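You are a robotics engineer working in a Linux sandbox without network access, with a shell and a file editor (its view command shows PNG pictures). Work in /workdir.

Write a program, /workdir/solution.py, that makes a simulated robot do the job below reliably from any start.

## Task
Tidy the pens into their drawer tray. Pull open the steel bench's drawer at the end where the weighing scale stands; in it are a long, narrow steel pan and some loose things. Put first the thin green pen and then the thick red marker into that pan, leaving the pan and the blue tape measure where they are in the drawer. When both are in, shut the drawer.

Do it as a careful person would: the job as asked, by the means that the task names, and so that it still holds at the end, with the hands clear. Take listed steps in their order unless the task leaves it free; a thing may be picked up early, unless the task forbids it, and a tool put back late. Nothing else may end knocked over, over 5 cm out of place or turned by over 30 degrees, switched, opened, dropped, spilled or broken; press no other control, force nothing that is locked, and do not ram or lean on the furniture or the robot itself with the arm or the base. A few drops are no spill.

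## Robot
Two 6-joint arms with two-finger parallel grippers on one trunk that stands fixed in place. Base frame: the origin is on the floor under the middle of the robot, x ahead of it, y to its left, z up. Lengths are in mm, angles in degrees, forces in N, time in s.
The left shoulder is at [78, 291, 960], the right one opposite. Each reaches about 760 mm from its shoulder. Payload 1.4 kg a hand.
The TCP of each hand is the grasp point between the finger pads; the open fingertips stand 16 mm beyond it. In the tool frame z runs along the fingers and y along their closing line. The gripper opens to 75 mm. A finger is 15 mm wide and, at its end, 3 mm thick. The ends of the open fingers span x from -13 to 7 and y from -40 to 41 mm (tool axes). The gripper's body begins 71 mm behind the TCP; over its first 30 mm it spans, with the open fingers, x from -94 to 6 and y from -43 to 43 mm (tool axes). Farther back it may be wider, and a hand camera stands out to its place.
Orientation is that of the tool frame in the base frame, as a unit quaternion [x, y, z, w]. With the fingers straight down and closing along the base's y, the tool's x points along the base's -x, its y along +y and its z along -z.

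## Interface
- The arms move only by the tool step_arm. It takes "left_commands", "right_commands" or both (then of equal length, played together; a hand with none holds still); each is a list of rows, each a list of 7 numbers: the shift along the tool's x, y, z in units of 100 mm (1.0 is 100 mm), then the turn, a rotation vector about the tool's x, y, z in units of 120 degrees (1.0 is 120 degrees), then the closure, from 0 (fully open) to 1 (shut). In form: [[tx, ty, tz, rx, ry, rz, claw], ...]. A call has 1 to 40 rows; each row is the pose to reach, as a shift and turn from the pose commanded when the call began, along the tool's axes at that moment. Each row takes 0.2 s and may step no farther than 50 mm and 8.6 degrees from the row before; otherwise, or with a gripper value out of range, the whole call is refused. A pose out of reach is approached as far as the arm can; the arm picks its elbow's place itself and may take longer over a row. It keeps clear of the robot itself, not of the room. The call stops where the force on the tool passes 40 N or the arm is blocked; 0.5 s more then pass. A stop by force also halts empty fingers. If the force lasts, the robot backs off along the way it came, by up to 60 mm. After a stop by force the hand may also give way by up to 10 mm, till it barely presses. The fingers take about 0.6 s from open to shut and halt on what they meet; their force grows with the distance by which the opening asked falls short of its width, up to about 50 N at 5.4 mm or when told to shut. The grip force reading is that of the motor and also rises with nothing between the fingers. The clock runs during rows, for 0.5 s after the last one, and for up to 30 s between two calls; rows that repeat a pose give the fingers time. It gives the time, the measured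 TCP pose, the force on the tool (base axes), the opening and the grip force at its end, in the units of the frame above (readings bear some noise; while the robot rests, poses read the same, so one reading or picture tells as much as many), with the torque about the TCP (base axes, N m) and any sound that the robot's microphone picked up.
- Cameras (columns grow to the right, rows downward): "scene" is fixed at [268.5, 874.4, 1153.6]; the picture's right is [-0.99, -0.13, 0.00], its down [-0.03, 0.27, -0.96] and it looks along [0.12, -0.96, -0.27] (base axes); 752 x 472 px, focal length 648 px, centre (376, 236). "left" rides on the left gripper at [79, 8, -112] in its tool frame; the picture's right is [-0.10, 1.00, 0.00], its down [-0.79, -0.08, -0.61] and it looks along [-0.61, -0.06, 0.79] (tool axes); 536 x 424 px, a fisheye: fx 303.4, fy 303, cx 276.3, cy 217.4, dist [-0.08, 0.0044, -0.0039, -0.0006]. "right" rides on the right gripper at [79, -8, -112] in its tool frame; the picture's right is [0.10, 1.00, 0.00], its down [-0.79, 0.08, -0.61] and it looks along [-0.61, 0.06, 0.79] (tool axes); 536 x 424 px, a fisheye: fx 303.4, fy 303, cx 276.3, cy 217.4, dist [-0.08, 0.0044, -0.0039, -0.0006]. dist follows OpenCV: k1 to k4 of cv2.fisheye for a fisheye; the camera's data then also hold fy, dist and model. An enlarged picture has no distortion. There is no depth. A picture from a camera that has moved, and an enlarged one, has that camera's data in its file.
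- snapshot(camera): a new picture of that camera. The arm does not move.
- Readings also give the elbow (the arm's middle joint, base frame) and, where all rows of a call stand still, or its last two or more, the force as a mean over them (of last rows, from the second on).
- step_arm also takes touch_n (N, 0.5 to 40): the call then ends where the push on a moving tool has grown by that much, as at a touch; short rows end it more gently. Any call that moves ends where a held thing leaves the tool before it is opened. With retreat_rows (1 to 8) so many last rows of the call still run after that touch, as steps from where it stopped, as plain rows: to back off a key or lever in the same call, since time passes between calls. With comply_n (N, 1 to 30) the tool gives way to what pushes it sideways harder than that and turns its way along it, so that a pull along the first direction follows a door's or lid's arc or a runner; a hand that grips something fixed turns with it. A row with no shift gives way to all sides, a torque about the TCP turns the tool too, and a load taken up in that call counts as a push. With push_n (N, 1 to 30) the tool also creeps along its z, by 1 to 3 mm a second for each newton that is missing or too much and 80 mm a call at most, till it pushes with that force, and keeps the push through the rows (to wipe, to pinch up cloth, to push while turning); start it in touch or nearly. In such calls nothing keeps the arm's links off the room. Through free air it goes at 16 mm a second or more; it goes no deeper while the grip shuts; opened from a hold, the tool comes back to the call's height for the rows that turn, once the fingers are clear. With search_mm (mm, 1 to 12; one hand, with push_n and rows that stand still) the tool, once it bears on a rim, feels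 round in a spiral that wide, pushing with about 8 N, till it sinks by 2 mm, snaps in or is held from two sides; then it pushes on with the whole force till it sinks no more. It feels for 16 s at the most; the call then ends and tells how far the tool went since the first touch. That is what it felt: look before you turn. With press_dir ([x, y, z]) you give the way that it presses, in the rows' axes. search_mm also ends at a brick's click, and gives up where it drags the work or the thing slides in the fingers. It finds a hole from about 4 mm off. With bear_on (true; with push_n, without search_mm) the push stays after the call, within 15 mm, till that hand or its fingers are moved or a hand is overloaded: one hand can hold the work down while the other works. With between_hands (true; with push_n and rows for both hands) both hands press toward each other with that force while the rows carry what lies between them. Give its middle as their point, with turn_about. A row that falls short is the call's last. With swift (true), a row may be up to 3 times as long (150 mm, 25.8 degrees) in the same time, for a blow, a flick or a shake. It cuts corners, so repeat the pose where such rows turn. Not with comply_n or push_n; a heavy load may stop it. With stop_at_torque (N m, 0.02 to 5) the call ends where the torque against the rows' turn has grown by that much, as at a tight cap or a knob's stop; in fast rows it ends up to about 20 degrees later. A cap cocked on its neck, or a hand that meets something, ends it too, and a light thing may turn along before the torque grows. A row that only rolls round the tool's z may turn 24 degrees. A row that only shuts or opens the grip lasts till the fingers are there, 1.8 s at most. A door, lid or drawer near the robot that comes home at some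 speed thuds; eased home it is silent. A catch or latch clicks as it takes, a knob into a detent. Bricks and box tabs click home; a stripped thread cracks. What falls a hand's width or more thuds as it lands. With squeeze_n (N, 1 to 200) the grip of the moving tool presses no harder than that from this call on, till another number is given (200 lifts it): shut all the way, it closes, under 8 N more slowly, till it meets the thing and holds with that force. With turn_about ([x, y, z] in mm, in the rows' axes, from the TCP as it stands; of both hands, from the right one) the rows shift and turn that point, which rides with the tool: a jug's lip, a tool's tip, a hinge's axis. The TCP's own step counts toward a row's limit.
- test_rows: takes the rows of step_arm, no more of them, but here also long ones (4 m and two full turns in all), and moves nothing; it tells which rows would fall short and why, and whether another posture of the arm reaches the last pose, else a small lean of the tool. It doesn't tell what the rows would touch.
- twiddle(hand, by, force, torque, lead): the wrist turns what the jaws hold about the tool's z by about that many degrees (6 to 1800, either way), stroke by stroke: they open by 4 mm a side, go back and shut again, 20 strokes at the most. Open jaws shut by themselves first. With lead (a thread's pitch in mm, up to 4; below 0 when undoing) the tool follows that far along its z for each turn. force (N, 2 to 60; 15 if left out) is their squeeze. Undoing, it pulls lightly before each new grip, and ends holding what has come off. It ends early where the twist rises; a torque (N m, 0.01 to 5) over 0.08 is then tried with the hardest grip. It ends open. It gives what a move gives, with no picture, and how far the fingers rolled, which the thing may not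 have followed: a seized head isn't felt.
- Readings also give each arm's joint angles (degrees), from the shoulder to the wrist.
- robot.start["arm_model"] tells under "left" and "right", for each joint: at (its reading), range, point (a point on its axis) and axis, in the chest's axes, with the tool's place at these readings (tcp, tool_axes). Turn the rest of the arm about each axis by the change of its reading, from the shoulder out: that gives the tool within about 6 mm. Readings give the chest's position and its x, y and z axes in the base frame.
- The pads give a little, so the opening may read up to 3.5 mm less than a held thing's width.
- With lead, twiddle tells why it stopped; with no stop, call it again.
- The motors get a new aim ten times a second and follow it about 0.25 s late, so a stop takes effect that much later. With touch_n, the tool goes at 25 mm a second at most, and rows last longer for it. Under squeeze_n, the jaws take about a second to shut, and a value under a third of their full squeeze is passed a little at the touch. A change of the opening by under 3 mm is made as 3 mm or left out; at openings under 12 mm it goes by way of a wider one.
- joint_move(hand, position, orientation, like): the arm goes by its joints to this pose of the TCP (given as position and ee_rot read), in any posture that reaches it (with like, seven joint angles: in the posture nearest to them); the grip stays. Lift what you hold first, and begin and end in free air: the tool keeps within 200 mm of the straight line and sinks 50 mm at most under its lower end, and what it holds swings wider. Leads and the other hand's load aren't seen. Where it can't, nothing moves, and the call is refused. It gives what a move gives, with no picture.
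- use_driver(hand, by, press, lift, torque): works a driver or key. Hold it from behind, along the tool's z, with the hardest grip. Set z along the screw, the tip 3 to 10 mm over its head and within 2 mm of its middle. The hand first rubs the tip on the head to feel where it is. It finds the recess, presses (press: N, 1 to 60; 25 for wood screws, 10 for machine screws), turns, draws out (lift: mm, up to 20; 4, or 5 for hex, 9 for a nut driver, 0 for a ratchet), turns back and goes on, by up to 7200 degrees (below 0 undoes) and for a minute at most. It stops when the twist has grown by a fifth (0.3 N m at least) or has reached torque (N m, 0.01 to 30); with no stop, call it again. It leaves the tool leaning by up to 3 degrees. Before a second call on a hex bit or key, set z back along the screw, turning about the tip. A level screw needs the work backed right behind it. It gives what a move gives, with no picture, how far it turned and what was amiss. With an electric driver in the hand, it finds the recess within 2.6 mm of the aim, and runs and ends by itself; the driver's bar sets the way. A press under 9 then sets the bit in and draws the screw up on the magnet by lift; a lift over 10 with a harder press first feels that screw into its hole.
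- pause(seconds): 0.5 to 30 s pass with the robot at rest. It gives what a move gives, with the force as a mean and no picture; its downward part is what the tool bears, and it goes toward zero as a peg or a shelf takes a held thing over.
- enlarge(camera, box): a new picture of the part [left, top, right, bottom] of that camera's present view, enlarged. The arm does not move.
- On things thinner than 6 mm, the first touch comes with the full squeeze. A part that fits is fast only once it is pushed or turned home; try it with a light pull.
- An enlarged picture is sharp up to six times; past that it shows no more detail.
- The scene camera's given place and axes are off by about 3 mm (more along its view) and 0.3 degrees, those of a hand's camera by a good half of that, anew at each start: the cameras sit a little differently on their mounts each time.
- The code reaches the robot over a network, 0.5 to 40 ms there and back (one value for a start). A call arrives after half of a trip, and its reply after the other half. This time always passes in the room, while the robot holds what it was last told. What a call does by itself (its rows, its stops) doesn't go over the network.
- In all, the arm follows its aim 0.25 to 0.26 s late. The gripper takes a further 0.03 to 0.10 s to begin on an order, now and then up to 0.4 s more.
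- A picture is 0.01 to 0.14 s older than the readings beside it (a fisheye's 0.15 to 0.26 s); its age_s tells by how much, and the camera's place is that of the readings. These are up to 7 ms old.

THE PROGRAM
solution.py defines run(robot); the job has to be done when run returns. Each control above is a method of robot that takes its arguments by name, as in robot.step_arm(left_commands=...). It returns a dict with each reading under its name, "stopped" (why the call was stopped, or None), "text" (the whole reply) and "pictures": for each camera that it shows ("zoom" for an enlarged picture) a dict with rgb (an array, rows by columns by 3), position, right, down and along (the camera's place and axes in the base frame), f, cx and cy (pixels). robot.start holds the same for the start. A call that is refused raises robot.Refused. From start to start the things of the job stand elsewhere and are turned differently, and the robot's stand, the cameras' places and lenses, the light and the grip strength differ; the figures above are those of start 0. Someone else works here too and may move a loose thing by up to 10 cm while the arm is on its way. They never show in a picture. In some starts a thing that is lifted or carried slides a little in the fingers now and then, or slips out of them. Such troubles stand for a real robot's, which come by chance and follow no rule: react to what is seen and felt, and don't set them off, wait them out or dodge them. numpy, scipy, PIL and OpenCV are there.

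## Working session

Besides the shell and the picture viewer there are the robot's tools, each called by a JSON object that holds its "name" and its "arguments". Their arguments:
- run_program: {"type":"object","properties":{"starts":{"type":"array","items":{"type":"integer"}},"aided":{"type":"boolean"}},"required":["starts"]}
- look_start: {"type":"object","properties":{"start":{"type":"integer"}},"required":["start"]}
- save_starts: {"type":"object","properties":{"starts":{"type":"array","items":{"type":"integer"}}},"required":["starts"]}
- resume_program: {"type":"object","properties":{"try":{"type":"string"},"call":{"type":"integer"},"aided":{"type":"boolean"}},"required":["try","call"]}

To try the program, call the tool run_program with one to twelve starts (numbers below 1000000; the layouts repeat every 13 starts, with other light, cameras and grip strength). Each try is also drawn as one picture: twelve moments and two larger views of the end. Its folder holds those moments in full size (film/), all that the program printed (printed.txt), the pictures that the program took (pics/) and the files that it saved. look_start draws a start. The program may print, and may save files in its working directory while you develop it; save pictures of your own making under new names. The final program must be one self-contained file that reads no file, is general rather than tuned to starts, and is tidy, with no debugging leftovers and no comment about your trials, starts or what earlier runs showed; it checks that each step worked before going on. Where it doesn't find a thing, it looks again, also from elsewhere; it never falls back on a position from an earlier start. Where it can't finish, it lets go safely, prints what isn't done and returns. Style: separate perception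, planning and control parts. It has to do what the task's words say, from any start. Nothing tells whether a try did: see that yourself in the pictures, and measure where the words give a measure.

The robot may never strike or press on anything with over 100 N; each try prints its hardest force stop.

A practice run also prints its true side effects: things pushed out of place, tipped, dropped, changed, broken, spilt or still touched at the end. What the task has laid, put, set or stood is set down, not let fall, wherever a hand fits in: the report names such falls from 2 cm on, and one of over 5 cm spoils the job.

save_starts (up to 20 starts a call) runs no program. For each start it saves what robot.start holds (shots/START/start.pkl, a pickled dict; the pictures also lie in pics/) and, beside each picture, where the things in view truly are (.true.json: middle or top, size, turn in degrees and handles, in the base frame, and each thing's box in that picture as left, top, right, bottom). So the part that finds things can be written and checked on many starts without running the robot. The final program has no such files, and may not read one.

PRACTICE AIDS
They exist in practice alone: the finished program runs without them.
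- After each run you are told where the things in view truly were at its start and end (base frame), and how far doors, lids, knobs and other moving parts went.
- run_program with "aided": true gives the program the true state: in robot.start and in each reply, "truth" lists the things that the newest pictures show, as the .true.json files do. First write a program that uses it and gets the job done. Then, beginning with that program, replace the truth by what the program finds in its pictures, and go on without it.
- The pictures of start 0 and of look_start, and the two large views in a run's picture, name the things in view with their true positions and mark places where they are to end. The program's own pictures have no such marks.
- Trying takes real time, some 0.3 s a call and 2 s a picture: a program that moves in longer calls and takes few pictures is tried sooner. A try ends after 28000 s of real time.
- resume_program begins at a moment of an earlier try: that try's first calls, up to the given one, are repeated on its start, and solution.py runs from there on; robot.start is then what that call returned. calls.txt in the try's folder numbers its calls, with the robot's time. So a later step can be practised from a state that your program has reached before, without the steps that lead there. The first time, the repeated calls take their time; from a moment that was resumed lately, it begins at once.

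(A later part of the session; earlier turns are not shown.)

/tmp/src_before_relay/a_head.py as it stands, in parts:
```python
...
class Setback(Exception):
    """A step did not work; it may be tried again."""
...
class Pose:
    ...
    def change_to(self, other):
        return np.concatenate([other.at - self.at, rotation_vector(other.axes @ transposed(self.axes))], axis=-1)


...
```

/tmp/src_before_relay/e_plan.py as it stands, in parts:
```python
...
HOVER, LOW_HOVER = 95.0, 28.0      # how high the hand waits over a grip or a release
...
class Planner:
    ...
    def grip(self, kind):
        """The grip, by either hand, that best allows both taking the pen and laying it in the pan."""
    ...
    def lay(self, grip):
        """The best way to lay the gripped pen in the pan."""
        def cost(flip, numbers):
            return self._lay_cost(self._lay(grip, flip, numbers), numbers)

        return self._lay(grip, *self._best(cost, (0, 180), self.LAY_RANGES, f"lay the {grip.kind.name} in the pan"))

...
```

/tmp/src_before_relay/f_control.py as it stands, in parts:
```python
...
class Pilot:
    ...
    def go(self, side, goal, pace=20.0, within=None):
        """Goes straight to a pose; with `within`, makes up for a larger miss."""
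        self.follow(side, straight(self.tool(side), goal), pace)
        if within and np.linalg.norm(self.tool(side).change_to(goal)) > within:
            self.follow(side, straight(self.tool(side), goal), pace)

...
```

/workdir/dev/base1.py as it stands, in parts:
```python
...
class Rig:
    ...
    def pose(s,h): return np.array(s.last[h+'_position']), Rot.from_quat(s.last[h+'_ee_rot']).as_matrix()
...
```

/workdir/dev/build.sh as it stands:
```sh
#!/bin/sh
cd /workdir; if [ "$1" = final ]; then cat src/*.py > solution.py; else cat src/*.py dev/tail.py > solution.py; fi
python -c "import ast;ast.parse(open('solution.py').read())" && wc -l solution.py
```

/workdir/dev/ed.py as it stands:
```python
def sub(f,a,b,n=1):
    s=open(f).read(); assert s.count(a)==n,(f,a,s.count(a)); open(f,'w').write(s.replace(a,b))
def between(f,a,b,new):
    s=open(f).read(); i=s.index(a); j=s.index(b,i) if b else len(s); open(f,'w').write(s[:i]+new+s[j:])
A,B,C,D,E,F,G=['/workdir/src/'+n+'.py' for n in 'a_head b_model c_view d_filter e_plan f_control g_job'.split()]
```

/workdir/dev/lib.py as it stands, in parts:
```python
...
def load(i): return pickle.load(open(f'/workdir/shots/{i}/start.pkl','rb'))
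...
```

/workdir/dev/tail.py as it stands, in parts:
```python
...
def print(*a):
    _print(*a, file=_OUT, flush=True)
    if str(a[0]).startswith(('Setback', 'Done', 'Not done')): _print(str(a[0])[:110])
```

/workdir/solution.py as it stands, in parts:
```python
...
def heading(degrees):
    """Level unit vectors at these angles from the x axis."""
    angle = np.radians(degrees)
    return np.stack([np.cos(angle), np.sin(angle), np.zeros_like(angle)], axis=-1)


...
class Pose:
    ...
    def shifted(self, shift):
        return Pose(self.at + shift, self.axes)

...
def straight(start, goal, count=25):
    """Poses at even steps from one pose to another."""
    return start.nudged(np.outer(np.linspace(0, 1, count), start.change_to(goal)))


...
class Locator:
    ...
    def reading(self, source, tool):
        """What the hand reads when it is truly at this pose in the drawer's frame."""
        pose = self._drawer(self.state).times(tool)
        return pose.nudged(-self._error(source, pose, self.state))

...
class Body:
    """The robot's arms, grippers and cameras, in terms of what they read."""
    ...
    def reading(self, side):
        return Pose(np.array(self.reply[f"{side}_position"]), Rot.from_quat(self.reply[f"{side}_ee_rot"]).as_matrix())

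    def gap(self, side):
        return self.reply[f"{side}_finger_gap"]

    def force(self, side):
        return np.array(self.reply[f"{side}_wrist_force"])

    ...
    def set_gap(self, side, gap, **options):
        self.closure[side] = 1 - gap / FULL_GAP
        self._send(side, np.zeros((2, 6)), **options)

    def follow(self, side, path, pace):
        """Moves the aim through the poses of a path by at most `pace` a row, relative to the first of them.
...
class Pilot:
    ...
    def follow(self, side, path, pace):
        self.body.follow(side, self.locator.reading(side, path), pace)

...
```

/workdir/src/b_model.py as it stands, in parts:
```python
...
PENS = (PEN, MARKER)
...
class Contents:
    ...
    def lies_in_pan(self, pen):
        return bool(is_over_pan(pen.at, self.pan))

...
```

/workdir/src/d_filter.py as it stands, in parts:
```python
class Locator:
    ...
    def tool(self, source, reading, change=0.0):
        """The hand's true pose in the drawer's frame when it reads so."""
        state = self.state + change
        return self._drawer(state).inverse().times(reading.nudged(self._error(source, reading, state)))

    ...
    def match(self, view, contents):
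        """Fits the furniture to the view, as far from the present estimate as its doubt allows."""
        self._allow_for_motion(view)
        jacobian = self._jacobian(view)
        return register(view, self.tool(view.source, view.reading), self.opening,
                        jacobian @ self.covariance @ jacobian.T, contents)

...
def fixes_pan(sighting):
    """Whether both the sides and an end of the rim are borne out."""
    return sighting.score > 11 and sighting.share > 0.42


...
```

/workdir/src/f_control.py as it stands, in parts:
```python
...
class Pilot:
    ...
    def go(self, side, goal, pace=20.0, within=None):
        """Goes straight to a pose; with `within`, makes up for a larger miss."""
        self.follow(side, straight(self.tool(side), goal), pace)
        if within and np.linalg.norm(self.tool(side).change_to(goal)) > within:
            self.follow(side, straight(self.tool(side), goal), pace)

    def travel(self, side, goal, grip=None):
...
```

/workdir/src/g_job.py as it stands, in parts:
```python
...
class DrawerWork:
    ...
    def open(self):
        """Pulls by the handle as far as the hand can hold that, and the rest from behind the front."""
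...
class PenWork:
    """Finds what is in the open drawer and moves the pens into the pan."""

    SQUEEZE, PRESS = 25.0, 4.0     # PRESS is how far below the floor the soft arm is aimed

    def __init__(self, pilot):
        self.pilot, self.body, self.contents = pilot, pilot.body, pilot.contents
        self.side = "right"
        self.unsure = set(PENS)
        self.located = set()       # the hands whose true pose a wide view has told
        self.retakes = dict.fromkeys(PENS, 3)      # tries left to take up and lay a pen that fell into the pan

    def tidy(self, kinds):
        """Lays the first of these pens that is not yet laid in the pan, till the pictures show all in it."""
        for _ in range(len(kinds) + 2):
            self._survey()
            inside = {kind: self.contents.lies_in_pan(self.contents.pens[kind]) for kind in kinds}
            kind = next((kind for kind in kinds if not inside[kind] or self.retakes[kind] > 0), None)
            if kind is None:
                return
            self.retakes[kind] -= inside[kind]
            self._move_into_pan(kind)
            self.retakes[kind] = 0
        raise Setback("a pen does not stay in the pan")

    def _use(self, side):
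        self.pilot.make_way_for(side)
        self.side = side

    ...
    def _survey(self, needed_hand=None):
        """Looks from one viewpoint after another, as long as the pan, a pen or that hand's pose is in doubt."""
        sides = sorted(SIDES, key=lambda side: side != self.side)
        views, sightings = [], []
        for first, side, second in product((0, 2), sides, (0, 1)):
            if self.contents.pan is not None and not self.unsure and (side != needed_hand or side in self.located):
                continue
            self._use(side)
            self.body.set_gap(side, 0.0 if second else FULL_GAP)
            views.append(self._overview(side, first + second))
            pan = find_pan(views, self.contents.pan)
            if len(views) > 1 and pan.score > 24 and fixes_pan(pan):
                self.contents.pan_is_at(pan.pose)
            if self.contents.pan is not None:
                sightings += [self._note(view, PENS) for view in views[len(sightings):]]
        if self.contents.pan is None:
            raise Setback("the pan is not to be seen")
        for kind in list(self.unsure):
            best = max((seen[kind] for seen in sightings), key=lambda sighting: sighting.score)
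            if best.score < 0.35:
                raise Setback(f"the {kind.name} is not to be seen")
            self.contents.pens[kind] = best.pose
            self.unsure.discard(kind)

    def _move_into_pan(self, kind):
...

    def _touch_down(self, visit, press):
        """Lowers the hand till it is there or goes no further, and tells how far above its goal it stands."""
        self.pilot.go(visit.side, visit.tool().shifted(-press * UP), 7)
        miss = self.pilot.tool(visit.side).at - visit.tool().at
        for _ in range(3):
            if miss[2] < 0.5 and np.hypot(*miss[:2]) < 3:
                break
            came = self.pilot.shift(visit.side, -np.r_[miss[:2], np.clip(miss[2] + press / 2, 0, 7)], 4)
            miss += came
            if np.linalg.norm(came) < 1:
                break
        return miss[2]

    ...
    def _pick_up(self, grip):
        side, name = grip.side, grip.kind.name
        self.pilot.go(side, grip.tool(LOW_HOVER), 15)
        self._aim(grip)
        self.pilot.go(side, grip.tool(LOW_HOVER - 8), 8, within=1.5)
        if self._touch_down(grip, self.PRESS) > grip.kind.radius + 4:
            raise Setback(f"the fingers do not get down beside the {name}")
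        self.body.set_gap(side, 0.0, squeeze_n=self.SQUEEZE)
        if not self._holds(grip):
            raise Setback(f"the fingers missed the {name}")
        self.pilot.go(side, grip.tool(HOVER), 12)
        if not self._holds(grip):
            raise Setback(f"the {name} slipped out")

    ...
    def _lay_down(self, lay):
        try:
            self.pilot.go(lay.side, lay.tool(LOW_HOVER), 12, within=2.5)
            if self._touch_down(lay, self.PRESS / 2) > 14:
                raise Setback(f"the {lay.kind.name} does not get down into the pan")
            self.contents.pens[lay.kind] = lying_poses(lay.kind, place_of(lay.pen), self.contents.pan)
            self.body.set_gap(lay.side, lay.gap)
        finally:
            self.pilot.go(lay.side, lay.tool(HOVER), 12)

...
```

```bash
cd /workdir && python dev/grips.py 015 | cut -c1-220 | head -50; cat dev/grips.py
```

```text
start140 pen r gaps [8.6, 8.4, 7.8] touch moved [0. 0. 0. 0.] shut moved [0. 0. 0. 0.] along 19 z [-33. -14. -93.] gap 35  
start140 pen r gaps [8.9, 8.9, 8.9] touch moved [0. 0. 0. 0.] shut moved [ 6.  4.  1. -1.] along -1 z [ 30.   5. -95.] gap 33  
start140 mar r gaps [15.9, 15.9, 15.9] touch moved [0. 0. 0. 0.] shut moved [ 2. -2.  0.  0.] along 1 z [-40. -35. -85.] gap 44  
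start140 mar r gaps [15.9, 15.9, 15.9] touch moved [0. 0. 0. 0.] shut moved [2. 1. 0. 1.] along 0 z [-13.  10. -99.] gap 30  
start141 pen l gaps [8.7, 8.7, 8.7] touch moved [0. 0. 0. 0.] shut moved [ 0.  0.  0. -1.] along 37 z [-42.  -2. -91.] gap 35  
start141 pen r gaps [9.0, 9.0, 9.0] touch moved [0. 0. 0. 0.] shut moved [ 0. -1.  0.  0.] along 27 z [-31. -15. -94.] gap 34  
start141 mar r gaps [15.9, 15.8, 15.8] touch moved [0. 0. 0. 0.] shut moved [-2.  0.  0.  1.] along -21 z [ 27. -25. -93.] gap 43  
start141 mar r gaps [16.1, 16.1, 16.0] touch moved [0. 0. 0. 0.] shut moved [-2. -1.  0.  0.] along -2 z [-34.   5. -94.] gap 33  
start142 pen l gaps [8.8, 8.8, 8.8] touch moved [0. 0. 0. 0.] shut moved [ 3. -2. -1. -1.] along -9 z [ 38.   4. -92.] gap 29  
start142 pen r gaps [9.0, 9.0, 9.0] touch moved [0. 0. 0. 0.] shut moved [0. 0. 0. 0.] along 7 z [ 25. -10. -96.] gap 20  
start142 mar r gaps [16.0, 16.0, 16.0] touch moved [0. 0. 0. 0.] shut moved [0. 0. 0. 0.] along -11 z [ 27.  20. -94.] gap 45  
start142 mar r gaps [16.0, 16.0, 16.0] touch moved [0. 0. 0. 0.] shut moved [ 2.  4.  1. -1.] along -3 z [  2.  25. -97.] gap 44  
start143 pen l gaps [8.7, 8.7, 8.7] touch moved [0. 0. 0. 0.] shut moved [ 3. -2.  0.  0.] along -1 z [ 24.   8. -97.] gap 36  
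start143 mar l gaps [16.0, 16.0, 16.0] touch moved [0. 0. 0. 0.] shut moved [ 1.  0.  0. -1.] along -12 z [  9. -20. -98.] gap 41  
start143 mar r gaps [25.3, 47.1, 47.3] touch moved [0. 0. 0. 0.] shut moved [-5. -4. -1. -2.] along 9 z [-40.  -3. -92.] gap 47  
start143 mar r gaps [25.1, 27.4, 27.2] touch moved [-3. -2.  1. -3.] shut moved [1. 1. 0. 2.] along 8 z [-37.  -5. -93.] gap 27  
start143 mar l gaps [25.8, 39.7, 39.7] touch moved [0. 0. 0. 0.] shut moved [-1. -4.  0. -1.] along -2 z [ 28. -30. -91.] gap 39  
start144 pen l gaps [8.5, 8.5, 8.5] touch moved [0. 0. 0. 0.] shut moved [-1. -3. -1.  1.] along 29 z [ 23.  31. -92.] gap 29  
start144 pen r gaps [0.0, 39.8, 40.1] touch moved [5. 2. 0. 1.] shut moved [0. 1. 0. 0.] along 27 z [ 20.  -1. -98.] gap 40  
start144 pen r gaps [0.0, 32.0, 32.0] touch moved [0. 0. 0. 0.] shut moved [-1.  0.  0.  1.] along 11 z [-26.  -4. -96.] gap 32  
start144 mar r gaps [16.0, 16.0, 16.0] touch moved [0. 0. 0. 0.] shut moved [ 3.  0.  0. -1.] along 13 z [-40. -18. -90.] gap 37  
start144 mar r gaps [16.0, 15.6, 16.0] touch moved [-4.  2.  6. -6.] shut moved [  2. -12.  -4.   2.] along 11 z [-40.   8. -91.] gap 47  
start145 pen r gaps [8.7, 8.7, 8.7] touch moved [0. 0. 0. 0.] shut moved [ 1.  1.  0. -1.] along -4 z [ 28. -24. -93.] gap 34  
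start145 pen r gaps [8.7, 8.4, 8.4] touch moved [0. 0. 0. 0.] shut moved [2. 1. 0. 1.] along 2 z [ 28. -17. -95.] gap 33  
start145 mar r gaps [16.0, 15.2, 15.2] touch moved [0. 0. 0. 0.] shut moved [ 1.  1.  0. -1.] along 10 z [-42. -40. -81.] gap 23  
start145 mar r gaps [16.0, 16.0, 16.0] touch moved [0. 1. 0. 0.] shut moved [ 4.  0.  0. -1.] along -11 z [ 13.  40. -91.] gap 43  
start146 pen r gaps [8.7, 8.7, 8.7] touch moved [0. 0. 0. 0.] shut moved [0. 0. 0. 1.] along 10 z [-15. -12. -98.] gap 36  
start146 pen r gaps [8.7, 8.7, 8.7] touch moved [0. 0. 0. 0.] shut moved [1. 1. 0. 0.] along 12 z [ -9. -16. -98.] gap 30  
start146 mar r gaps [16.0, 16.0, 16.0] touch moved [0. 0. 0. 0.] shut moved [0. 0. 0. 0.] along -18 z [ 32. -48. -82.] gap 42  
start146 mar r gaps [16.0, 16.0, 16.0] touch moved [0. 0. 0. 0.] shut moved [0. 3. 0. 1.] along -29 z [-42.  23. -88.] gap 30  
start147 pen l gaps [9.0, 0.0, 31.9] touch moved [0. 0. 0. 0.] shut moved [ 1. -3.  0.  0.] along 33 z [-42. -17. -89.] gap 32  SLIP
start147 pen l gaps [9.0, 9.0, 9.0] touch moved [0. 0. 0. 0.] shut moved [ 1. -1.  0.  1.] along 28 z [-42. -21. -88.] gap 32  
start147 pen r gaps [9.0, 9.0, 9.0] touch moved [0. 0. 0. 0.] shut moved [0. 0. 0. 0.] along 4 z [ 26. -11. -96.] gap 34  
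start147 mar r gaps [16.1, 16.1, 16.1] touch moved [0. 0. 0. 0.] shut moved [ 2.  0.  0. -1.] along -12 z [ 42.  11. -90.] gap 36  
start147 mar r gaps [15.8, 15.8, 15.8] touch moved [0. 0. 0. 0.] shut moved [ 3.  0.  0. -1.] along -17 z [ 25.  18. -95.] gap 34  
# true grips: where the fingers were relative to the pen when they shut, and how the pen moved on the way
import sys,glob,pickle,re,numpy as np
np.set_printoptions(precision=1,suppress=True,linewidth=200)
for r in sorted(glob.glob('/workdir/runs/'+sys.argv[1]+'*'),key=lambda r:int(r.split('start')[1])):
    L=pickle.load(open(r+'/log.pkl','rb')); txt=open(r+'/detail.txt').read().split('\n')
    for j,l in enumerate(txt):
        m=re.match(r'\s*(\d+)\s+gap (\w+) 0 -> ([\d.]+)',l)
        if m and int(m[1])>30 and (float(m[3])>3 or 'move' in txt[j-1] and float(re.search(r'to \[(.*?)\]',txt[j-1])[1].split()[2])<770):
            i=int(m[1]); plan=[p for p in txt[:j] if 'plan' in p][-1]; name='pen' if 'green' in plan else 'marker pen'
            def at(k):
                for q in range(k,0,-1):
                    for t in L[q][1].get('truth') or []:
                        if t['name']==name: return np.array(t['centre']+[t['yaw']]),q
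            a,b,c=at(i-4),at(i-1),at(i)
            gaps=[L[k][1].get(m[2]+'_finger_gap') for k in range(i,i+3)]
            print(r.split('_')[-1],name[:3],m[2][0],'gaps',gaps,'touch moved',b[0]-a[0],'shut moved',c[0]-b[0],plan[plan.index('along'):plan.index('marg')], 'SLIP' if 'held thing' in txt[j+1] else '')
```

```bash
cd /workdir && ls runs/015_start147/pics | sed -n '1,400p' | tr '\n' ' ' | cut -c1-1500; python - <<'EOF'
import pickle,numpy as np
L=pickle.load(open('/workdir/runs/015_start147/log.pkl','rb'))
for i in range(48,55):
    n,o=L[i]; print(i,n,list((o.get('pictures') or {}).keys()),[ (t['name'],t['centre'],t['yaw']) for t in o.get('truth') or [] if t['name']=='pen'],o['left_position'],o['left_finger_gap'],o['left_grasp_force'],o['left_wrist_force'])
print(L[52][1]['text'][:1500])
EOF
```

```text
000_left.json 000_left.png 000_right.json 000_right.png 000_scene.json 000_scene.png 003_scene.json 003_scene.png 005_right.json 005_right.png 009_right.json 009_right.png 012_right.json 012_right.png 014_right.json 014_right.png 023_right.json 023_right.png 030_right.json 030_right.png 041_right.json 041_right.png 045_right.json 045_right.png 049_right.json 049_right.png 054_left.json 054_left.png 058_left.json 058_left.png 060_left.json 060_left.png 072_left.json 072_left.png 076_left.json 076_left.png 078_left.json 078_left.png 092_left.json 092_left.png 098_right.json 098_right.png 101_right.json 101_right.png 110_right.json 110_right.png 114_right.json 114_right.png 121_right.json 121_right.png 125_right.json 125_right.png 127_right.json 127_right.png 141_right.json 141_right.png 145_right.json 145_right.png 147_right.json 147_right.png 155_right.json 155_right.png 162_right.json 162_right.png 166_right.json 166_right.png 180_right.json 180_right.png Traceback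 (most recent call last):
  File "<stdin>", line 4, in <module>
KeyError: 'left_position'
```

```bash
cd /workdir && python - <<'EOF'
import pickle,numpy as np
L=pickle.load(open('/workdir/runs/015_start147/log.pkl','rb'))
for i in range(48,55):
    n,o=L[i]; print(i,n,list((o.get('pictures') or {}).keys()),[ (t['name'],t['centre'],t['yaw']) for t in o.get('truth') or [] if t['name']=='pen'],o.get('left_position'),o.get('left_finger_gap'),o.get('left_grasp_force'),o.get('left_wrist_force'))
print(L[52][1]['text'][:1500])
EOF
sed -n '/plan left green/,+22p' runs/015_start147/detail.txt | cut -c1-180 | head -60
```

```text
48 snapshot:48 ['left'] [('pen', [546.0, 144.0, 740.0], -160.0)] None None None None
49 step_arm:49 [] [('pen', [546.0, 144.0, 740.0], -160.0)] [518.1, 130.8, 775.4] 32.5 0.1 [-0.5, -0.1, 1.4]
50 step_arm:50 [] [('pen', [546.0, 144.0, 740.0], -160.0)] [522.1, 133.6, 753.4] 32.2 0.1 [2.7, -2.8, 3.3]
51 step_arm:51 [] [('pen', [547.0, 141.0, 740.0], -160.0)] [523.8, 133.0, 751.5] 9.0 34.0 [-1.3, -0.2, 2.9]
52 step_arm:52 [] [('pen', [534.0, 148.0, 739.0], -160.0)] [507.1, 132.7, 788.7] 0.0 14.9 [-0.5, -0.2, 0.4]
53 step_arm:53 [] [('pen', [534.0, 148.0, 739.0], -160.0)] [507.2, 133.0, 788.7] 31.9 0.0 [-0.1, 0.8, -0.3]
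54 step_arm:54 [] [('pen', [534.0, 148.0, 739.0], -160.0)] [504.0, 121.4, 841.0] 31.9 0.0 [-0.2, 0.6, -2.6]
t: 112.1
left_position: [507.1, 132.7, 788.7]
left_ee_rot: [-0.13, 0.969, 0.132, 0.162]
left_wrist_force: [-0.5, -0.2, 0.4]
left_ft_torque: [0.03, 0.05, -0.03]
left_finger_gap: 0.0
left_grasp_force: 14.9
left_joint angles: [25.2, 55.6, 0.0, 66.6, 49.9, 112.9, 39.0]
left_elbow: [275.0, 198.9, 1109.0]
right_position: [256.1, -431.4, 987.3]
right_ee_rot: [0.254, 0.967, -0.004, 0.001]
right_wrist_force: [0.0, -0.1, 0.0]
right_ft_torque: [-0.01, -0.03, -0.05]
right_finger_gap: 0.0
right_grasp_force: 45.1
right_joint angles: [-32.9, 1.5, 0.0, 101.4, 76.9, 90.4, -3.4]
right_elbow: [81.9, -314.0, 1224.2]
left joints allow a turn about the tool's z of: [160.0, -80.0]
chest position: [-0.0, 0.1, 960.0]
chest axes: [[1.0, 0.0, 0.0], [0.0, 1.0, 0.0], [0.0, 0.0, 1.0]]
stopped in row 6 (left hand): the held thing left the tool; the commanded pose is now the measured one
    plan left green pen pen [ 250.3  189.8 -159.8] along 31 z [-42. -16. -89.] gap 33 margins [40.5 19.7 31.1 23.8]
 40   move right t 87 to [ -48.3 -377.5  989.3] miss [ 5.8 -1.8 -2.6 -0.5  0.   0.6] F [ 2.3 -1.   0.9] gap 0.0
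 41   gap left 75 -> 75.0 force 0
 42   move left t 92 to [138.3 130.  956.9] miss [-0.6  2.8  3.2 -0.7 -0.4 -0.1] F [-6.   3.8 -2.4] gap 75.0
 43 look left sc 49 0.67 0.00 op 380.8 (true 380.0) yaw -0.1 err [-4.6 -1.4 -0.4 -1.3  1.5 -0.5 -0.7 -0.2 -0.1  0.2 -0.3  0.1] at [136.7 130.5 959. ]
      pan 17 0.39 [ 163.7 -107.2   90.1] true [ 164. -107.  -90.]
      green pen 0.97 seen 1.00 [ 251.5  193.8 -160.3] true [ 250.  194. -160.]
      red marker 0.87 seen 1.00 [109.3 133.6  96.7] true [111. 133.  97.]
    plan left green pen pen [ 251.5  193.8 -160.3] along 33 z [-42. -17. -89.] gap 32 margins [37.9 18.4 30.4 21.6]
 44   gap left 32 -> 32.5 force 0
 45   move left t 102 to [207.1 167.2 849.1] miss [-0.4 -3.2  2.1 -0.1  0.1 -0.6] F [ 1.2 -1.3  2.3] gap 32.5
 46 look left sc 24 0.89 0.00 op 380.8 (true 380.0) yaw -0.0 err [-4.8 -1.5 -0.5 -1.6  1.4 -0.7  0.5 -1.  -0.1 -0.1 -0.3 -0. ] at [208.8 162.3 851. ]
      green pen 0.98 seen 1.00 [ 256.4  195.  -160.6] true [ 250.  194. -160.]
 47   move left t 104 to [222.  177.7 782.1] miss [ 2.  -1.6  3.1 -0.4 -0.5  0.4] F [-0.4  0.   2.3] gap 32.5
 48 look left sc 16 0.87 0.00 op 381.2 (true 380.0) yaw -0.1 err [-4.8 -1.9 -1.  -1.5  1.6 -0.6  0.4 -0.8 -1.1  0.2 -0.1 -0. ] at [224.1 176.1 783.8]
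      green pen 0.98 seen 1.00 [ 256.6  195.6 -160.9] true [ 250.  194. -160.]
 49   move left t 106 to [223.3 179.5 774.1] miss [-0.1  0.9  0.3  0.5  0.1  0.2] F [-0.5 -0.1  1.4] gap 32.5
 50   move left t 108 to [226.3 182.2 750.1] miss [ 0.9  1.1  2.3  0.1 -0.1 -0.2] F [ 2.7 -2.8  3.3] gap 32.2
 51   gap left 0 -> 9.0 force 34
   ! 52 stopped in row 6 (left hand): the held thing left the tool; the commanded pose is now the measured one []
 53   gap left 32 -> 31.9 force 0
 54   move left t 115 to [212.  169.4 849.1] miss [-2.8  1.4 -9.3  0.4  1.4 -0.3] F [-0.2  0.6 -2.6] gap 31.9
Setback: the left arm stopped (stopped in row 6 (left hand): the held thing left the tool; the commanded pose is now the measured one)
    plan left green pen pen [ 241.5  199.6 -160. ] along 28 z [-42. -21. -88.] gap 32 margins [32.  15.8 23.  20.8]
 58   gap left 32 -> 31.9 force 0
 59   move left t 130 to [205.9 175.8 849.3] miss [ 0.4 -5.3  9.8 -0.8 -0.3 -0.7] F [-2.9  2.5  0.7] gap 31.9
 60 look left sc 22 0.85 0.00 op 381.6 (true 380.0) yaw -0.0 err [-6.3 -2.1 -0.7 -1.6  1.7 -0.7 -0.5 -1.3  0.1 -0.1 -0.3 -0.1] at [206.3 167.7 858.8]
      green pen 0.98 seen 1.00 [ 243.7  199.9 -160. ] true [ 238.  198. -160.]
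 61   move left t 132 to [215.3 183.8 782.3] miss [ 0.3 -0.1  0.9 -0.1 -0.5  0.4] F [ 0.1 -0.2  0.6] gap 31.9
 62 look left sc 16 0.85 0.00 op 380.9 (true 380.0) yaw -0.0 err [-5.6 -2.  -0.9 -1.5  1.7 -0.7  0.1 -0.5 -0.8  0.1  0.  -0.1] at [216.1 184.5 782. ]
      green pen 0.98 seen 1.00 [ 243.5  200.7 -160.4] true [ 238.  198. -160.]
 63   move left t 134 to [215.9 185.8 774.3] miss [-0.3 -0.5 -0.5  0.3 -0.1  0.3] F [-0.7 -1.6  1.2] gap 31.9
 64   move left t 136 to [218.1 188.1 750.3] miss [ 0.6 -0.1  3.2  0.4 -0.1 -0.2] F [ 0.3 -1.   2.3] gap 31.9
 65   gap left 0 -> 9.0 force 37
 66   move left t 140 to [207.8 177.2 849.3] miss [ -4.3   5.9 -16.7   0.8   2.   -0.3] F [ 0.   0.2 -2.4] gap 9.0
    plan left green pen pen [183.6 -95.3  88.3] along 28 z [-42. -21. -88.] gap 21 margins [22.4 22.2 24.  19.5]
 67   move left t 146 to [170.4 -42.1 858.3] miss [ 4.1 -2.8 14.1 -0.3 -1.4  0.8] F [ 1.2 -0.7  1.2] gap 9.0
DROP green pen 23 [170.4 -42.1 858.3]
 68   gap left 30 -> 30.1 force 0
 69   gap left 0 -> 0.0 force 34
 70   gap left 32 -> 31.9 force 0
Setback: lost on purpose
 71   gap left 75 -> 75.0 force 0
 72   move left t 156 to [138.3 130.  941.9] miss [-2.  -0.3 -5.1  0.2  0.8 -0.7] F [ 6.5 -4.   3.3] gap 75.0
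 73 look left sc 52 0.67 0.00 op 380.9 (true 380.0) yaw -0.0 err [-6.5 -2.5 -0.9 -1.6  1.9 -0.5 -1.  -0.8  0.1  0.3 -0.2 -0.3] at [134.5 129.  937.6]
      pan 18 0.51 [ 163.9 -107.1   89.8] true [ 164. -107.  -90.]
```

```bash
cd /workdir && sed -n '46,56p' runs/015_start147/calls.txt | cut -c1-260; cat > dev/slip.py <<'EOF'
VARIANT = '@V@'
def run(robot):
    b = Body(robot); s = 'left'; b.closure[s] = 1 - 32 / 75
    def shift(d, pace=10):
        p = b.reading(s); b.follow(s, straight(p, p.shifted(np.array(d, float))), pace)
        print('  at', b.reading(s).at, b.force(s), b.gap(s), b.reply['left_grasp_force'])
    def pen(): print('  pen', [(t['centre'], t['yaw']) for t in b.reply.get('truth') or [] if t['name'] == 'pen'])
    sq = 25.0
    if VARIANT == 'centre':
        shift([0, 0, 15]); shift(-30 * heading(-160.0)); shift([0, 0, -16], 5)
    if VARIANT == 'deeper': shift([0, 0, -4], 4)
    if VARIANT == 'hard': sq = 200
    if VARIANT == 'soft': sq = 12
    b.set_gap(s, 0.0, squeeze_n=sq); print('gap', b.gap(s), b.reply['left_grasp_force']); pen()
    try:
        shift([-14, -13, 99], 12); pen()
        shift([0, -100, 20], 20); pen()
        shift([0, 100, -20], 20); pen()
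        shift([14, 13, -90], 12)
    except Setback as e: print(e, b.reading(s).at); pen()
EOF
mk(){ cat src/[a-f]*.py > solution.py; sed "s/@V@/$1/" dev/slip.py >> solution.py; }; mk same
```

```text
46 102.0 s snapshot
47 104.4 s step_arm
48 104.4 s snapshot
49 106.2 s step_arm
50 107.9 s step_arm
51 110.0 s step_arm
52 112.1 s step_arm
53 113.2 s step_arm
54 115.3 s step_arm
55 116.5 s step_arm
56 118.5 s step_arm
```

{"name": "resume_program", "arguments": {"try": "015_start147", "call": 50, "aided": true}}

```text
start 147: the program ran to its end; ended at 112 s after 2 calls; force stops 0; side effects: none; picture: runs/016_start147/film.png
truly, at the start (base frame, mm): tool drawer middle [866.0, -50.0, 771.0], slid to 0.0 (shut 0.0, open 380.0)
truly, at the end (base frame, mm): tool drawer middle [486.0, -50.0, 771.0], slid to 380.0 (shut 0.0, open 380.0); pen middle [533.0, 152.0, 739.0], turned -162.0 degrees; small steel pan middle [460.0, -157.0, 767.0], turned -90.0 degrees; marker pen middle [407.0, 83.0, 744.0], turned 97.0 degrees; tape measure middle [680.0, -157.0, 768.0], turned -90.0 degrees
truly, parts that move: tool drawer slides from 0 (shut) to 380 (open) mm: 0 at the start, 0 to 380 on the way, 380 at the end; bucket handle turns from 93 (shut) to -93 (open) degrees: 93 at the start, 93 to 93 on the way, 93 at the end
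gap 9.0 33.5
  pen []
the left arm stopped (stopped in row 6 (left hand): the held thing left the tool; the commanded pose is now the measured one) [509.7 131.8 790.8]
  pen []
```

```bash
cd /workdir && cat src/[a-f]*.py > solution.py; sed "s/@V@/centre/" dev/slip.py >> solution.py
```

```text
(no output)
```

{"name": "resume_program", "arguments": {"try": "015_start147", "call": 50, "aided": true}}

```text
start 147: the program ran to its end; ended at 123 s after 8 calls; force stops 0; side effects: pen is still touched; tool drawer is still touched; picture: runs/017_start147/film.png
truly, at the start (base frame, mm): tool drawer middle [866.0, -50.0, 771.0], slid to 0.0 (shut 0.0, open 380.0)
truly, at the end (base frame, mm): tool drawer middle [486.0, -50.0, 771.0], slid to 380.0 (shut 0.0, open 380.0); pen middle [555.0, 168.0, 755.0], turned -165.0 degrees; small steel pan middle [460.0, -157.0, 767.0], turned -90.0 degrees; marker pen middle [407.0, 83.0, 744.0], turned 97.0 degrees; tape measure middle [680.0, -157.0, 768.0], turned -90.0 degrees
truly, parts that move: tool drawer slides from 0 (shut) to 380 (open) mm: 0 at the start, 0 to 380 on the way, 380 at the end
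  at [521.8 133.9 754.2] [ 5.2 -3.3 -1.6] 32.5 0.0
  at [547.2 144.9 761.8] [-5.4  2.5  0.5] 32.5 0.0
  at [550.  144.4 753. ] [-3.1  0.7  2.6] 32.2 0.1
gap 9.0 35.7
  pen [([546.0, 143.0, 740.0], -160.0)]
  at [533.5 135.1 832.1] [ 0.4  0.8 -1.6] 9.0 35.9
  pen [([529.0, 136.0, 819.0], -161.0)]
  at [537.4  82.4 860.8] [ 0.6 -0.1  1.6] 9.0 36.3
  pen [([537.0, 81.0, 844.0], -161.0)]
  at [531.9 170.5 829.6] [ 5.8 -5.2 -0.7] 9.0 36.3
  pen [([527.0, 168.0, 817.0], -162.0)]
  at [558.2 171.3 766.9] [-6.7 -3.1  6.2] 9.0 36.3
```

```bash
cd /workdir && cat src/[a-f]*.py > solution.py; sed "s/@V@/deeper/" dev/slip.py >> solution.py
```

```text
(no output)
```

{"name": "resume_program", "arguments": {"try": "015_start147", "call": 50, "aided": true}}

```text
start 147: the program ran to its end; ended at 120 s after 6 calls; force stops 0; side effects: pen is still touched; picture: runs/018_start147/film.png
truly, at the start (base frame, mm): tool drawer middle [866.0, -50.0, 771.0], slid to 0.0 (shut 0.0, open 380.0)
truly, at the end (base frame, mm): tool drawer middle [486.0, -50.0, 771.0], slid to 380.0 (shut 0.0, open 380.0); pen middle [548.0, 166.0, 742.0], turned -160.0 degrees; small steel pan middle [460.0, -157.0, 767.0], turned -90.0 degrees; marker pen middle [407.0, 83.0, 744.0], turned 97.0 degrees; tape measure middle [680.0, -157.0, 768.0], turned -90.0 degrees
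truly, parts that move: tool drawer slides from 0 (shut) to 380 (open) mm: 0 at the start, 0 to 380 on the way, 380 at the end
  at [522.1 133.4 753. ] [ 3.  -1.8  4.8] 32.2 0.0
gap 9.0 32.7
  pen [([549.0, 140.0, 740.0], -160.0)]
  at [506.9 124.2 829.4] [ 2.1 -0.7 -1.9] 9.0 33.0
  pen [([530.0, 134.0, 816.0], -160.0)]
  at [508.4  45.  860.5] [-4.6  2.8  2.5] 9.0 32.7
  pen [([534.0, 53.0, 845.0], -161.0)]
  at [507.1 147.5 831.8] [ 5.  -3.6 -0.1] 9.0 33.0
  pen [([530.0, 156.0, 819.0], -160.0)]
  at [524.4 157.9 753.1] [ 0.  -0.3  1.6] 9.0 32.8
```

```bash
cd /workdir && cat src/[a-f]*.py > solution.py; sed "s/@V@/wait/; s/    if VARIANT == 'hard'/    if VARIANT == 'wait': shift([0, 0, 0.001], 4)\n    if VARIANT == 'hard'/" dev/slip.py >> solution.py
```

```text
(no output)
```

{"name": "resume_program", "arguments": {"try": "015_start147", "call": 50, "aided": true}}

```text
start 147: the program ran to its end; ended at 120 s after 6 calls; force stops 0; side effects: pen is still touched; picture: runs/019_start147/film.png
truly, at the start (base frame, mm): tool drawer middle [866.0, -50.0, 771.0], slid to 0.0 (shut 0.0, open 380.0)
truly, at the end (base frame, mm): tool drawer middle [486.0, -50.0, 771.0], slid to 380.0 (shut 0.0, open 380.0); pen middle [548.0, 166.0, 747.0], turned -161.0 degrees; small steel pan middle [460.0, -157.0, 767.0], turned -90.0 degrees; marker pen middle [407.0, 83.0, 744.0], turned 97.0 degrees; tape measure middle [680.0, -157.0, 768.0], turned -90.0 degrees
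truly, parts that move: tool drawer slides from 0 (shut) to 380 (open) mm: 0 at the start, 0 to 380 on the way, 380 at the end
  at [522.1 133.5 753.1] [ 2.7 -1.6  3.7] 32.2 0.0
gap 9.0 33.4
  pen [([548.0, 141.0, 740.0], -160.0)]
  at [505.5 124.5 832.9] [ 0.7  0.  -1.9] 9.0 33.7
  pen [([529.0, 135.0, 820.0], -160.0)]
  at [509.9  45.6 868.9] [-1.8  0.7  2.8] 9.0 33.4
  pen [([536.0, 53.0, 854.0], -161.0)]
  at [506.  148.5 836. ] [ 4.2 -3.2  0. ] 9.0 33.7
  pen [([529.0, 157.0, 824.0], -160.0)]
  at [524.1 158.2 758. ] [ 0.4 -0.4  1.7] 9.0 33.5
```

```bash
cd /workdir && python - <<'EOF'
import glob,re,numpy as np
rows=[]
for f in sorted(glob.glob('runs/01[1-5]_*/detail.txt')):
    T=open(f).read().split('\n'); prev=None
    for l in T:
        m=re.match(r'\s*(\d+)\s+move (\w+) t \d+ to \[(.*?)\] miss \[(.*?)\] F \[(.*?)\] gap ([\d.]+)',l)
        if m:
            to=np.array(m[3].split(),float); miss=np.array(m[4].split(),float); F=np.array(m[5].split(),float)
            if prev is not None and 770<to[2]<795 and prev[2]>835 and to[0]>60: rows.append((miss[2],np.hypot(*miss[:2]),F[2],float(m[6]),f.split('/')[1],m[1]))
            prev=to
rows.sort(reverse=True)
print(len(rows))
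for r in rows[:22]: print(np.round(r[:4],1),r[4:])
print('lateral',[ (round(r[1],1),r[4]) for r in sorted(rows,key=lambda r:-r[1])[:8]])
EOF
```

```text
202
[32.7  4.4 11.5 31.6] ('015_start144', '95')
[31.6 13.  12.4 32. ] ('015_start144', '85')
[31.4  6.6  8.6 39.8] ('015_start144', '68')
[16.6  5.3  2.2  9. ] ('015_start141', '76')
[14.6  9.5  1.3 47.7] ('015_start143', '138')
[14.2  5.1  1.3 10.5] ('011_start34', '54')
[12.8  3.5  0.5 43. ] ('015_start141', '86')
[12.7  4.3  2.4  8.6] ('011_start29', '52')
[12.6  5.8  1.5  8.8] ('011_start38', '70')
[12.5  5.9  1.  16. ] ('011_start27', '74')
[12.3  4.9  1.3 16. ] ('015_start146', '126')
[12.3  4.3  2.8 25.9] ('011_start30', '62')
[12.2  4.7  1.8 35. ] ('013_start117', '50')
[12.2  2.9  1.  16. ] ('012_start102', '74')
[12.   4.9  0.3  8.4] ('015_start145', '75')
[11.8  4.8  2.4 15.8] ('013_start124', '83')
[11.5  2.8  0.3 37.8] ('013_start118', '85')
[11.2  4.1  1.7  9. ] ('014_start137', '77')
[10.9  5.8  1.5 15.9] ('015_start140', '114')
[10.9  3.7  0.8  8.5] ('011_start37', '57')
[10.8  4.   1.7 15.9] ('011_start38', '91')
[10.6  3.8  1.  15.8] ('015_start147', '127')
lateral [(np.float64(13.0), '015_start144'), (np.float64(9.5), '015_start143'), (np.float64(6.6), '015_start144'), (np.float64(6.5), '015_start144'), (np.float64(6.2), '015_start143'), (np.float64(6.0), '011_start34'), (np.float64(5.9), '011_start27'), (np.float64(5.9), '011_start35')]
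```

```bash
cd /workdir && python - <<'EOF'
exec(open('dev/ed.py').read())
sub(G,'''        self.retakes = dict.fromkeys(PENS, 3)      # tries left to take up and lay a pen that fell into the pan
''','')
between(G,'''    def tidy(self, kinds):''','''    def _use(self, side):''','''    def tidy(self, kinds):
        """Brings the first of these pens that is not in the pan there, till the pictures show all in it."""
        for _ in range(len(kinds) + 2):
            self._survey()
            outside = [kind for kind in kinds if not self.contents.lies_in_pan(self.contents.pens[kind])]
            if not outside:
                return
            self._move_into_pan(outside[0])
        raise Setback("a pen does not stay in the pan")

''')
sub(G,'''            if len(views) > 1 and pan.score > 24 and fixes_pan(pan):
''','''            if fixes_pan(pan) and (self.contents.pan is not None or len(views) > 1 and pan.score > 24):
''')
sub(G,'''    def _touch_down(self, visit, press):''','''    def _descend(self, visit, pace):
        """Goes down to just above the visit's pose. A hand that stays much higher has landed on something."""
        self.pilot.go(visit.side, visit.tool(LOW_HOVER), pace)
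        if self.pilot.tool(visit.side).at[2] > visit.tool(LOW_HOVER).at[2] + self.GREATEST_LAG:
            raise Setback(f"something is in the way of the {visit.side} hand")

    def _touch_down(self, visit, press):''')
sub(G,'''        self.pilot.go(side, grip.tool(LOW_HOVER), 15)
''','''        self._descend(grip, 15)
''')
sub(G,'''            self.pilot.go(lay.side, lay.tool(LOW_HOVER), 12, within=2.5)
''','''            self._descend(lay, 12)
            self.pilot.correct(lay.side, lay.tool(LOW_HOVER), 12, within=2.5)
''')
sub(G,'''    SQUEEZE, PRESS = 25.0, 4.0     # PRESS is how far below the floor the soft arm is aimed
''','''    SQUEEZE = 25.0
    PRESS = 4.0             # how far below the floor the soft arm is aimed
    GREATEST_LAG = 23.0     # how far friction may keep it above its aim
''')
sub(F,'''        if within and np.linalg.norm(self.tool(side).change_to(goal)) > within:
            self.follow(side, straight(self.tool(side), goal), pace)
''','''        if within:
            self.correct(side, goal, pace, within)

    def correct(self, side, goal, pace, within):
        if np.linalg.norm(self.tool(side).change_to(goal)) > within:
            self.go(side, goal, pace)
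''')
EOF
sed -n '/^class PenWork/,/^def succeeds/p' src/g_job.py | sed -n '1,75p'; sed -n '/DROP/,$p' runs/015_start143/detail.txt | grep -E "DROP|Setback|plan|pen [01]|marker [01]|pan [0-9]" | cut -c1-170 | head -70
```

```text
class PenWork:
    """Finds what is in the open drawer and moves the pens into the pan."""

    SQUEEZE = 25.0
    PRESS = 4.0             # how far below the floor the soft arm is aimed
    GREATEST_LAG = 23.0     # how far friction may keep it above its aim

    def __init__(self, pilot):
        self.pilot, self.body, self.contents = pilot, pilot.body, pilot.contents
        self.side = "right"
        self.unsure = set(PENS)
        self.located = set()       # the hands whose true pose a wide view has told

    def tidy(self, kinds):
        """Brings the first of these pens that is not in the pan there, till the pictures show all in it."""
        for _ in range(len(kinds) + 2):
            self._survey()
            outside = [kind for kind in kinds if not self.contents.lies_in_pan(self.contents.pens[kind])]
            if not outside:
                return
            self._move_into_pan(outside[0])
        raise Setback("a pen does not stay in the pan")

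    def _use(self, side):
        self.pilot.make_way_for(side)
        self.side = side

    def _note(self, view, kinds):
        """Takes the poses of these pens from a view where it shows them well; gives the sightings."""
        colours, sightings = Colours(view, self.contents.pan), {}
        tape = find_tape(colours)
        if tape is not None and (self.contents.tape is None or np.linalg.norm(tape - self.contents.tape) > 55):
            self.contents.tape = tape
        for kind in kinds:
            known = self.contents.pens.get(kind)
            sighting = sightings[kind] = find_pen(kind, colours, known)
            if sighting.score > 0.66 or (sighting.score > 0.36 and known is not None and (
                    is_near(sighting.pose, known, 15, 15)
                    or (self.contents.lies_in_pan(known) and self.contents.lies_in_pan(sighting.pose)))):
                self.contents.pens[kind] = sighting.pose
                self.unsure.discard(kind)
        return sightings

    def _overview(self, side, index, grip=None):
        self.pilot.travel(side, self.pilot.planner.viewpoint(side, index), grip)
        view, fit = self.pilot.look(side)
        if fit.share > 0.6:
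            self.located.add(side)
        return view

    def _survey(self, needed_hand=None):
        """Looks from one viewpoint after another, as long as the pan, a pen or that hand's pose is in doubt."""
        sides = sorted(SIDES, key=lambda side: side != self.side)
        views, sightings = [], []
        for first, side, second in product((0, 2), sides, (0, 1)):
            if self.contents.pan is not None and not self.unsure and (side != needed_hand or side in self.located):
                continue
            self._use(side)
            self.body.set_gap(side, 0.0 if second else FULL_GAP)
            views.append(self._overview(side, first + second))
            pan = find_pan(views, self.contents.pan)
            if fixes_pan(pan) and (self.contents.pan is not None or len(views) > 1 and pan.score > 24):
                self.contents.pan_is_at(pan.pose)
            if self.contents.pan is not None:
                sightings += [self._note(view, PENS) for view in views[len(sightings):]]
        if self.contents.pan is None:
            raise Setback("the pan is not to be seen")
        for kind in list(self.unsure):
            best = max((seen[kind] for seen in sightings), key=lambda sighting: sighting.score)
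            if best.score < 0.35:
                raise Setback(f"the {kind.name} is not to be seen")
            self.contents.pens[kind] = best.pose
            self.unsure.discard(kind)

    def _move_into_pan(self, kind):
DROP green pen 16 [180.5 -12.  866.9]
Setback: lost on purpose
      pan 18 0.60 [ 164.  -100.4   90. ] true [ 164. -100.  -90.]
      green pen 0.75 seen 0.96 [207.2 -39.5 -35.6] true [182.  -8. -37.]
      red marker 0.95 seen 1.00 [119.7 113.3 -65.8] true [119. 113. -65.]
    plan right green pen pen [207.2 -39.5 -35.6] along -5 z [-12.  21. -97.] gap 19 margins [4.6 7.6 1.  6. ]
Setback: the green pen is not where it was
      pan 35 0.76 [ 163.7 -100.3   90.3] true [ 164. -100.  -90.]
      red marker 0.48 seen 0.75 [116.5 117.8 -65.1] true [119. 113. -65.]
      pan 71 0.80 [ 163.6 -100.3   90.3] true [ 164. -100.  -90.]
      red marker 0.14 seen 0.53 [114.6 117.3 -66.8] true [119. 113. -65.]
      pan 90 0.80 [ 163.7 -100.4   90.2] true [ 164. -100.  -90.]
      green pen 0.76 seen 0.96 [207.2 -38.5 -35.4] true [182.  -8. -37.]
      red marker 0.93 seen 1.00 [119.4 113.4 -65.8] true [119. 113. -65.]
    plan right green pen pen [207.2 -38.5 -35.4] along -5 z [-12.  21. -97.] gap 20 margins [4.4 7.4 1.  5.7]
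Setback: the green pen is not where it was
      pan 35 0.77 [ 163.6 -100.4   90.2] true [ 164. -100.  -90.]
      red marker 0.52 seen 0.76 [116.3 118.1 -65.3] true [119. 113. -65.]
      pan 71 0.80 [ 163.6 -100.4   90.3] true [ 164. -100.  -90.]
      red marker 0.16 seen 0.52 [114.6 117.  -66.2] true [119. 113. -65.]
      pan 88 0.80 [ 163.6 -100.4   90.2] true [ 164. -100.  -90.]
      green pen 0.76 seen 0.96 [207.8 -39.6 -35.3] true [182.  -8. -37.]
      red marker 0.92 seen 1.00 [119.7 113.3 -65.9] true [119. 113. -65.]
    plan right green pen pen [207.8 -39.6 -35.3] along -6 z [-11.  21. -97.] gap 19 margins [4.3 7.4 1.  5.8]
Setback: the green pen is not where it was
      pan 36 0.79 [ 163.6 -100.4   90.2] true [ 164. -100.  -90.]
      red marker 0.51 seen 0.75 [116.3 117.5 -65.4] true [119. 113. -65.]
      pan 72 0.83 [ 163.6 -100.4   90.3] true [ 164. -100.  -90.]
      red marker 0.13 seen 0.52 [114.3 117.1 -66.2] true [119. 113. -65.]
      pan 89 0.83 [ 163.6 -100.5   90.2] true [ 164. -100.  -90.]
      green pen 0.75 seen 0.96 [206.7 -38.  -35.3] true [182.  -8. -37.]
      red marker 0.93 seen 1.00 [118.9 113.3 -65.8] true [119. 113. -65.]
    plan left red marker pen [118.9 113.3 -65.8] along -12 z [  9. -20. -98.] gap 41 margins [28.9 13.6 24.4 36.8]
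      red marker 0.94 seen 1.00 [120.9 112.9 -66. ] true [119. 113. -65.]
      red marker 0.94 seen 1.00 [120.4 114.3 -66.2] true [119. 113. -65.]
    plan left red marker pen [ 167.  -109.6  -90.4] along -12 z [  9. -20. -98.] gap 28 margins [34.7 20.4 46.  15. ]
DROP red marker 17 [140.7 -19.3 865.9]
Setback: lost on purpose
      pan 18 0.57 [ 163.9 -100.4   90. ] true [ 164. -100.  -90.]
      red marker 0.57 seen 0.61 [ 207.4 -131.1  125.9] true [153. -57. -53.] unsure
      pan 34 0.71 [ 163.9 -100.3   90. ] true [ 164. -100.  -90.]
      green pen 0.32 seen 0.73 [169.5 -47.2 -49.8] true [169. -46. -49.]
      red marker 0.56 seen 0.61 [ 207.3 -131.   125.6] true [153. -57. -53.] unsure
      pan 72 0.85 [ 163.9 -100.3   90. ] true [ 164. -100.  -90.]
      green pen 0.71 seen 1.00 [167.9 -46.8 -50.5] true [169. -46. -49.]
      red marker 0.93 seen 1.00 [151.9 -56.1 -53.3] true [153. -57. -53.]
    plan right red marker pen [151.9 -56.1 -53.3] along 9 z [-40.  -3. -92.] gap 47 margins [ 6.7  9.9 18.  11.7]
      red marker 0.81 seen 0.99 [149.3 -51.5 -54.7] true [153. -57. -53.]
      red marker 0.59 seen 0.82 [149.2 -48.  -54.4] true [153. -57. -53.]
Setback: the fingers missed the red marker
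      pan 38 0.82 [ 164.  -100.    89.9] true [165. -99. -90.]
      green pen 0.28 seen 1.00 [160.  -52.7 -56.8] true [160. -53. -57.]
      red marker 0.91 seen 1.00 [147.6 -60.1 -57.4] true [148. -61. -57.]
    plan right red marker pen [147.6 -60.1 -57.4] along 8 z [-37.  -5. -93.] gap 27 margins [ 5.4 13.3 22.3 12.9]
      red marker 0.81 seen 0.98 [145.5 -55.7 -56.3] true [148. -61. -57.]
      red marker 0.57 seen 0.83 [143.9 -53.8 -57.4] true [148. -61. -57.]
Setback: the fingers missed the red marker
      pan 34 0.85 [160.8 -99.8  92.2] true [161. -99. -88.]
      green pen 0.41 seen 1.00 [146.9 -63.3 -63. ] true [146. -63. -63.]
      red marker 0.86 seen 0.95 [136.2 -72.9 -63.9] true [135. -74. -63.]
    plan left red marker pen [136.2 -72.9 -63.9] along -2 z [ 28. -30. -91.] gap 39 margins [ 6.5 10.9  9.5 24.1]
      red marker 0.81 seen 1.00 [142.2 -75.4 -63.9] true [135. -74. -63.]
      red marker 0.88 seen 1.00 [142.7 -77.  -64.9] true [135. -74. -63.]
Setback: the fingers missed the red marker
      pan 17 0.54 [ 160.9 -100.5   92. ] true [161. -99. -88.]
      green pen 0.79 seen 1.00 [151.8 -63.8 -65.3] true [153. -60. -65.]
      red marker 0.75 seen 0.92 [135.  -81.1 -64.7] true [134. -77. -65.]
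```

```bash
cd /workdir && dev/build.sh final && awk 'length>120{print FILENAME":"FNR": "length": "$0}' src/*.py; python - <<'EOF'
import ast,collections,re
src=open('/workdir/solution.py').read(); t=ast.parse(src)
words=collections.Counter(re.findall(r'[A-Za-z_]\w*',src))
defs=set()
for n in ast.walk(t):
    if isinstance(n,(ast.FunctionDef,ast.ClassDef)): defs.add(n.name)
    elif isinstance(n,ast.Name) and isinstance(n.ctx,ast.Store): defs.add(n.id)
    elif isinstance(n,ast.Attribute) and isinstance(n.ctx,ast.Store): defs.add(n.attr)
    elif isinstance(n,ast.arg): defs.add(n.arg)
    elif isinstance(n,ast.alias): defs.add(n.asname or n.name)
print([d for d in defs if words[d]<2])
# unused locals/args per function
for f in ast.walk(t):
    if isinstance(f,ast.FunctionDef):
        st={n.id for n in ast.walk(f) if isinstance(n,ast.Name) and isinstance(n.ctx,ast.Store)}|{a.arg for a in f.args.args}
        ld={n.id for n in ast.walk(f) if isinstance(n,ast.Name) and isinstance(n.ctx,ast.Load)}
        u=st-ld-{'_','self'}
        if u: print(f.name,u)
ld={n.attr for n in ast.walk(t) if isinstance(n,ast.Attribute) and isinstance(n.ctx,ast.Load)}
print({n.attr for n in ast.walk(t) if isinstance(n,ast.Attribute) and isinstance(n.ctx,ast.Store)}-ld)
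EOF
```

```text
1756 solution.py
src/b_model.py:103: 121:                       Line((side * length, -short, PAN_RIM), (side * length, short, PAN_RIM), bright=rim * side * AHEAD)]
src/c_view.py:32: 128:         return np.tan(angle) if k is None else angle * (1 + square * (k[0] + square * (k[1] + square * (k[2] + square * k[3]))))
src/g_job.py:228: 122:         if sighting.score < 0.36 and sighting.share > 0.6 or not is_near(sighting.pose, self.contents.pens[kind], 15, 15):
['__getitem__']
{'ends'}
```

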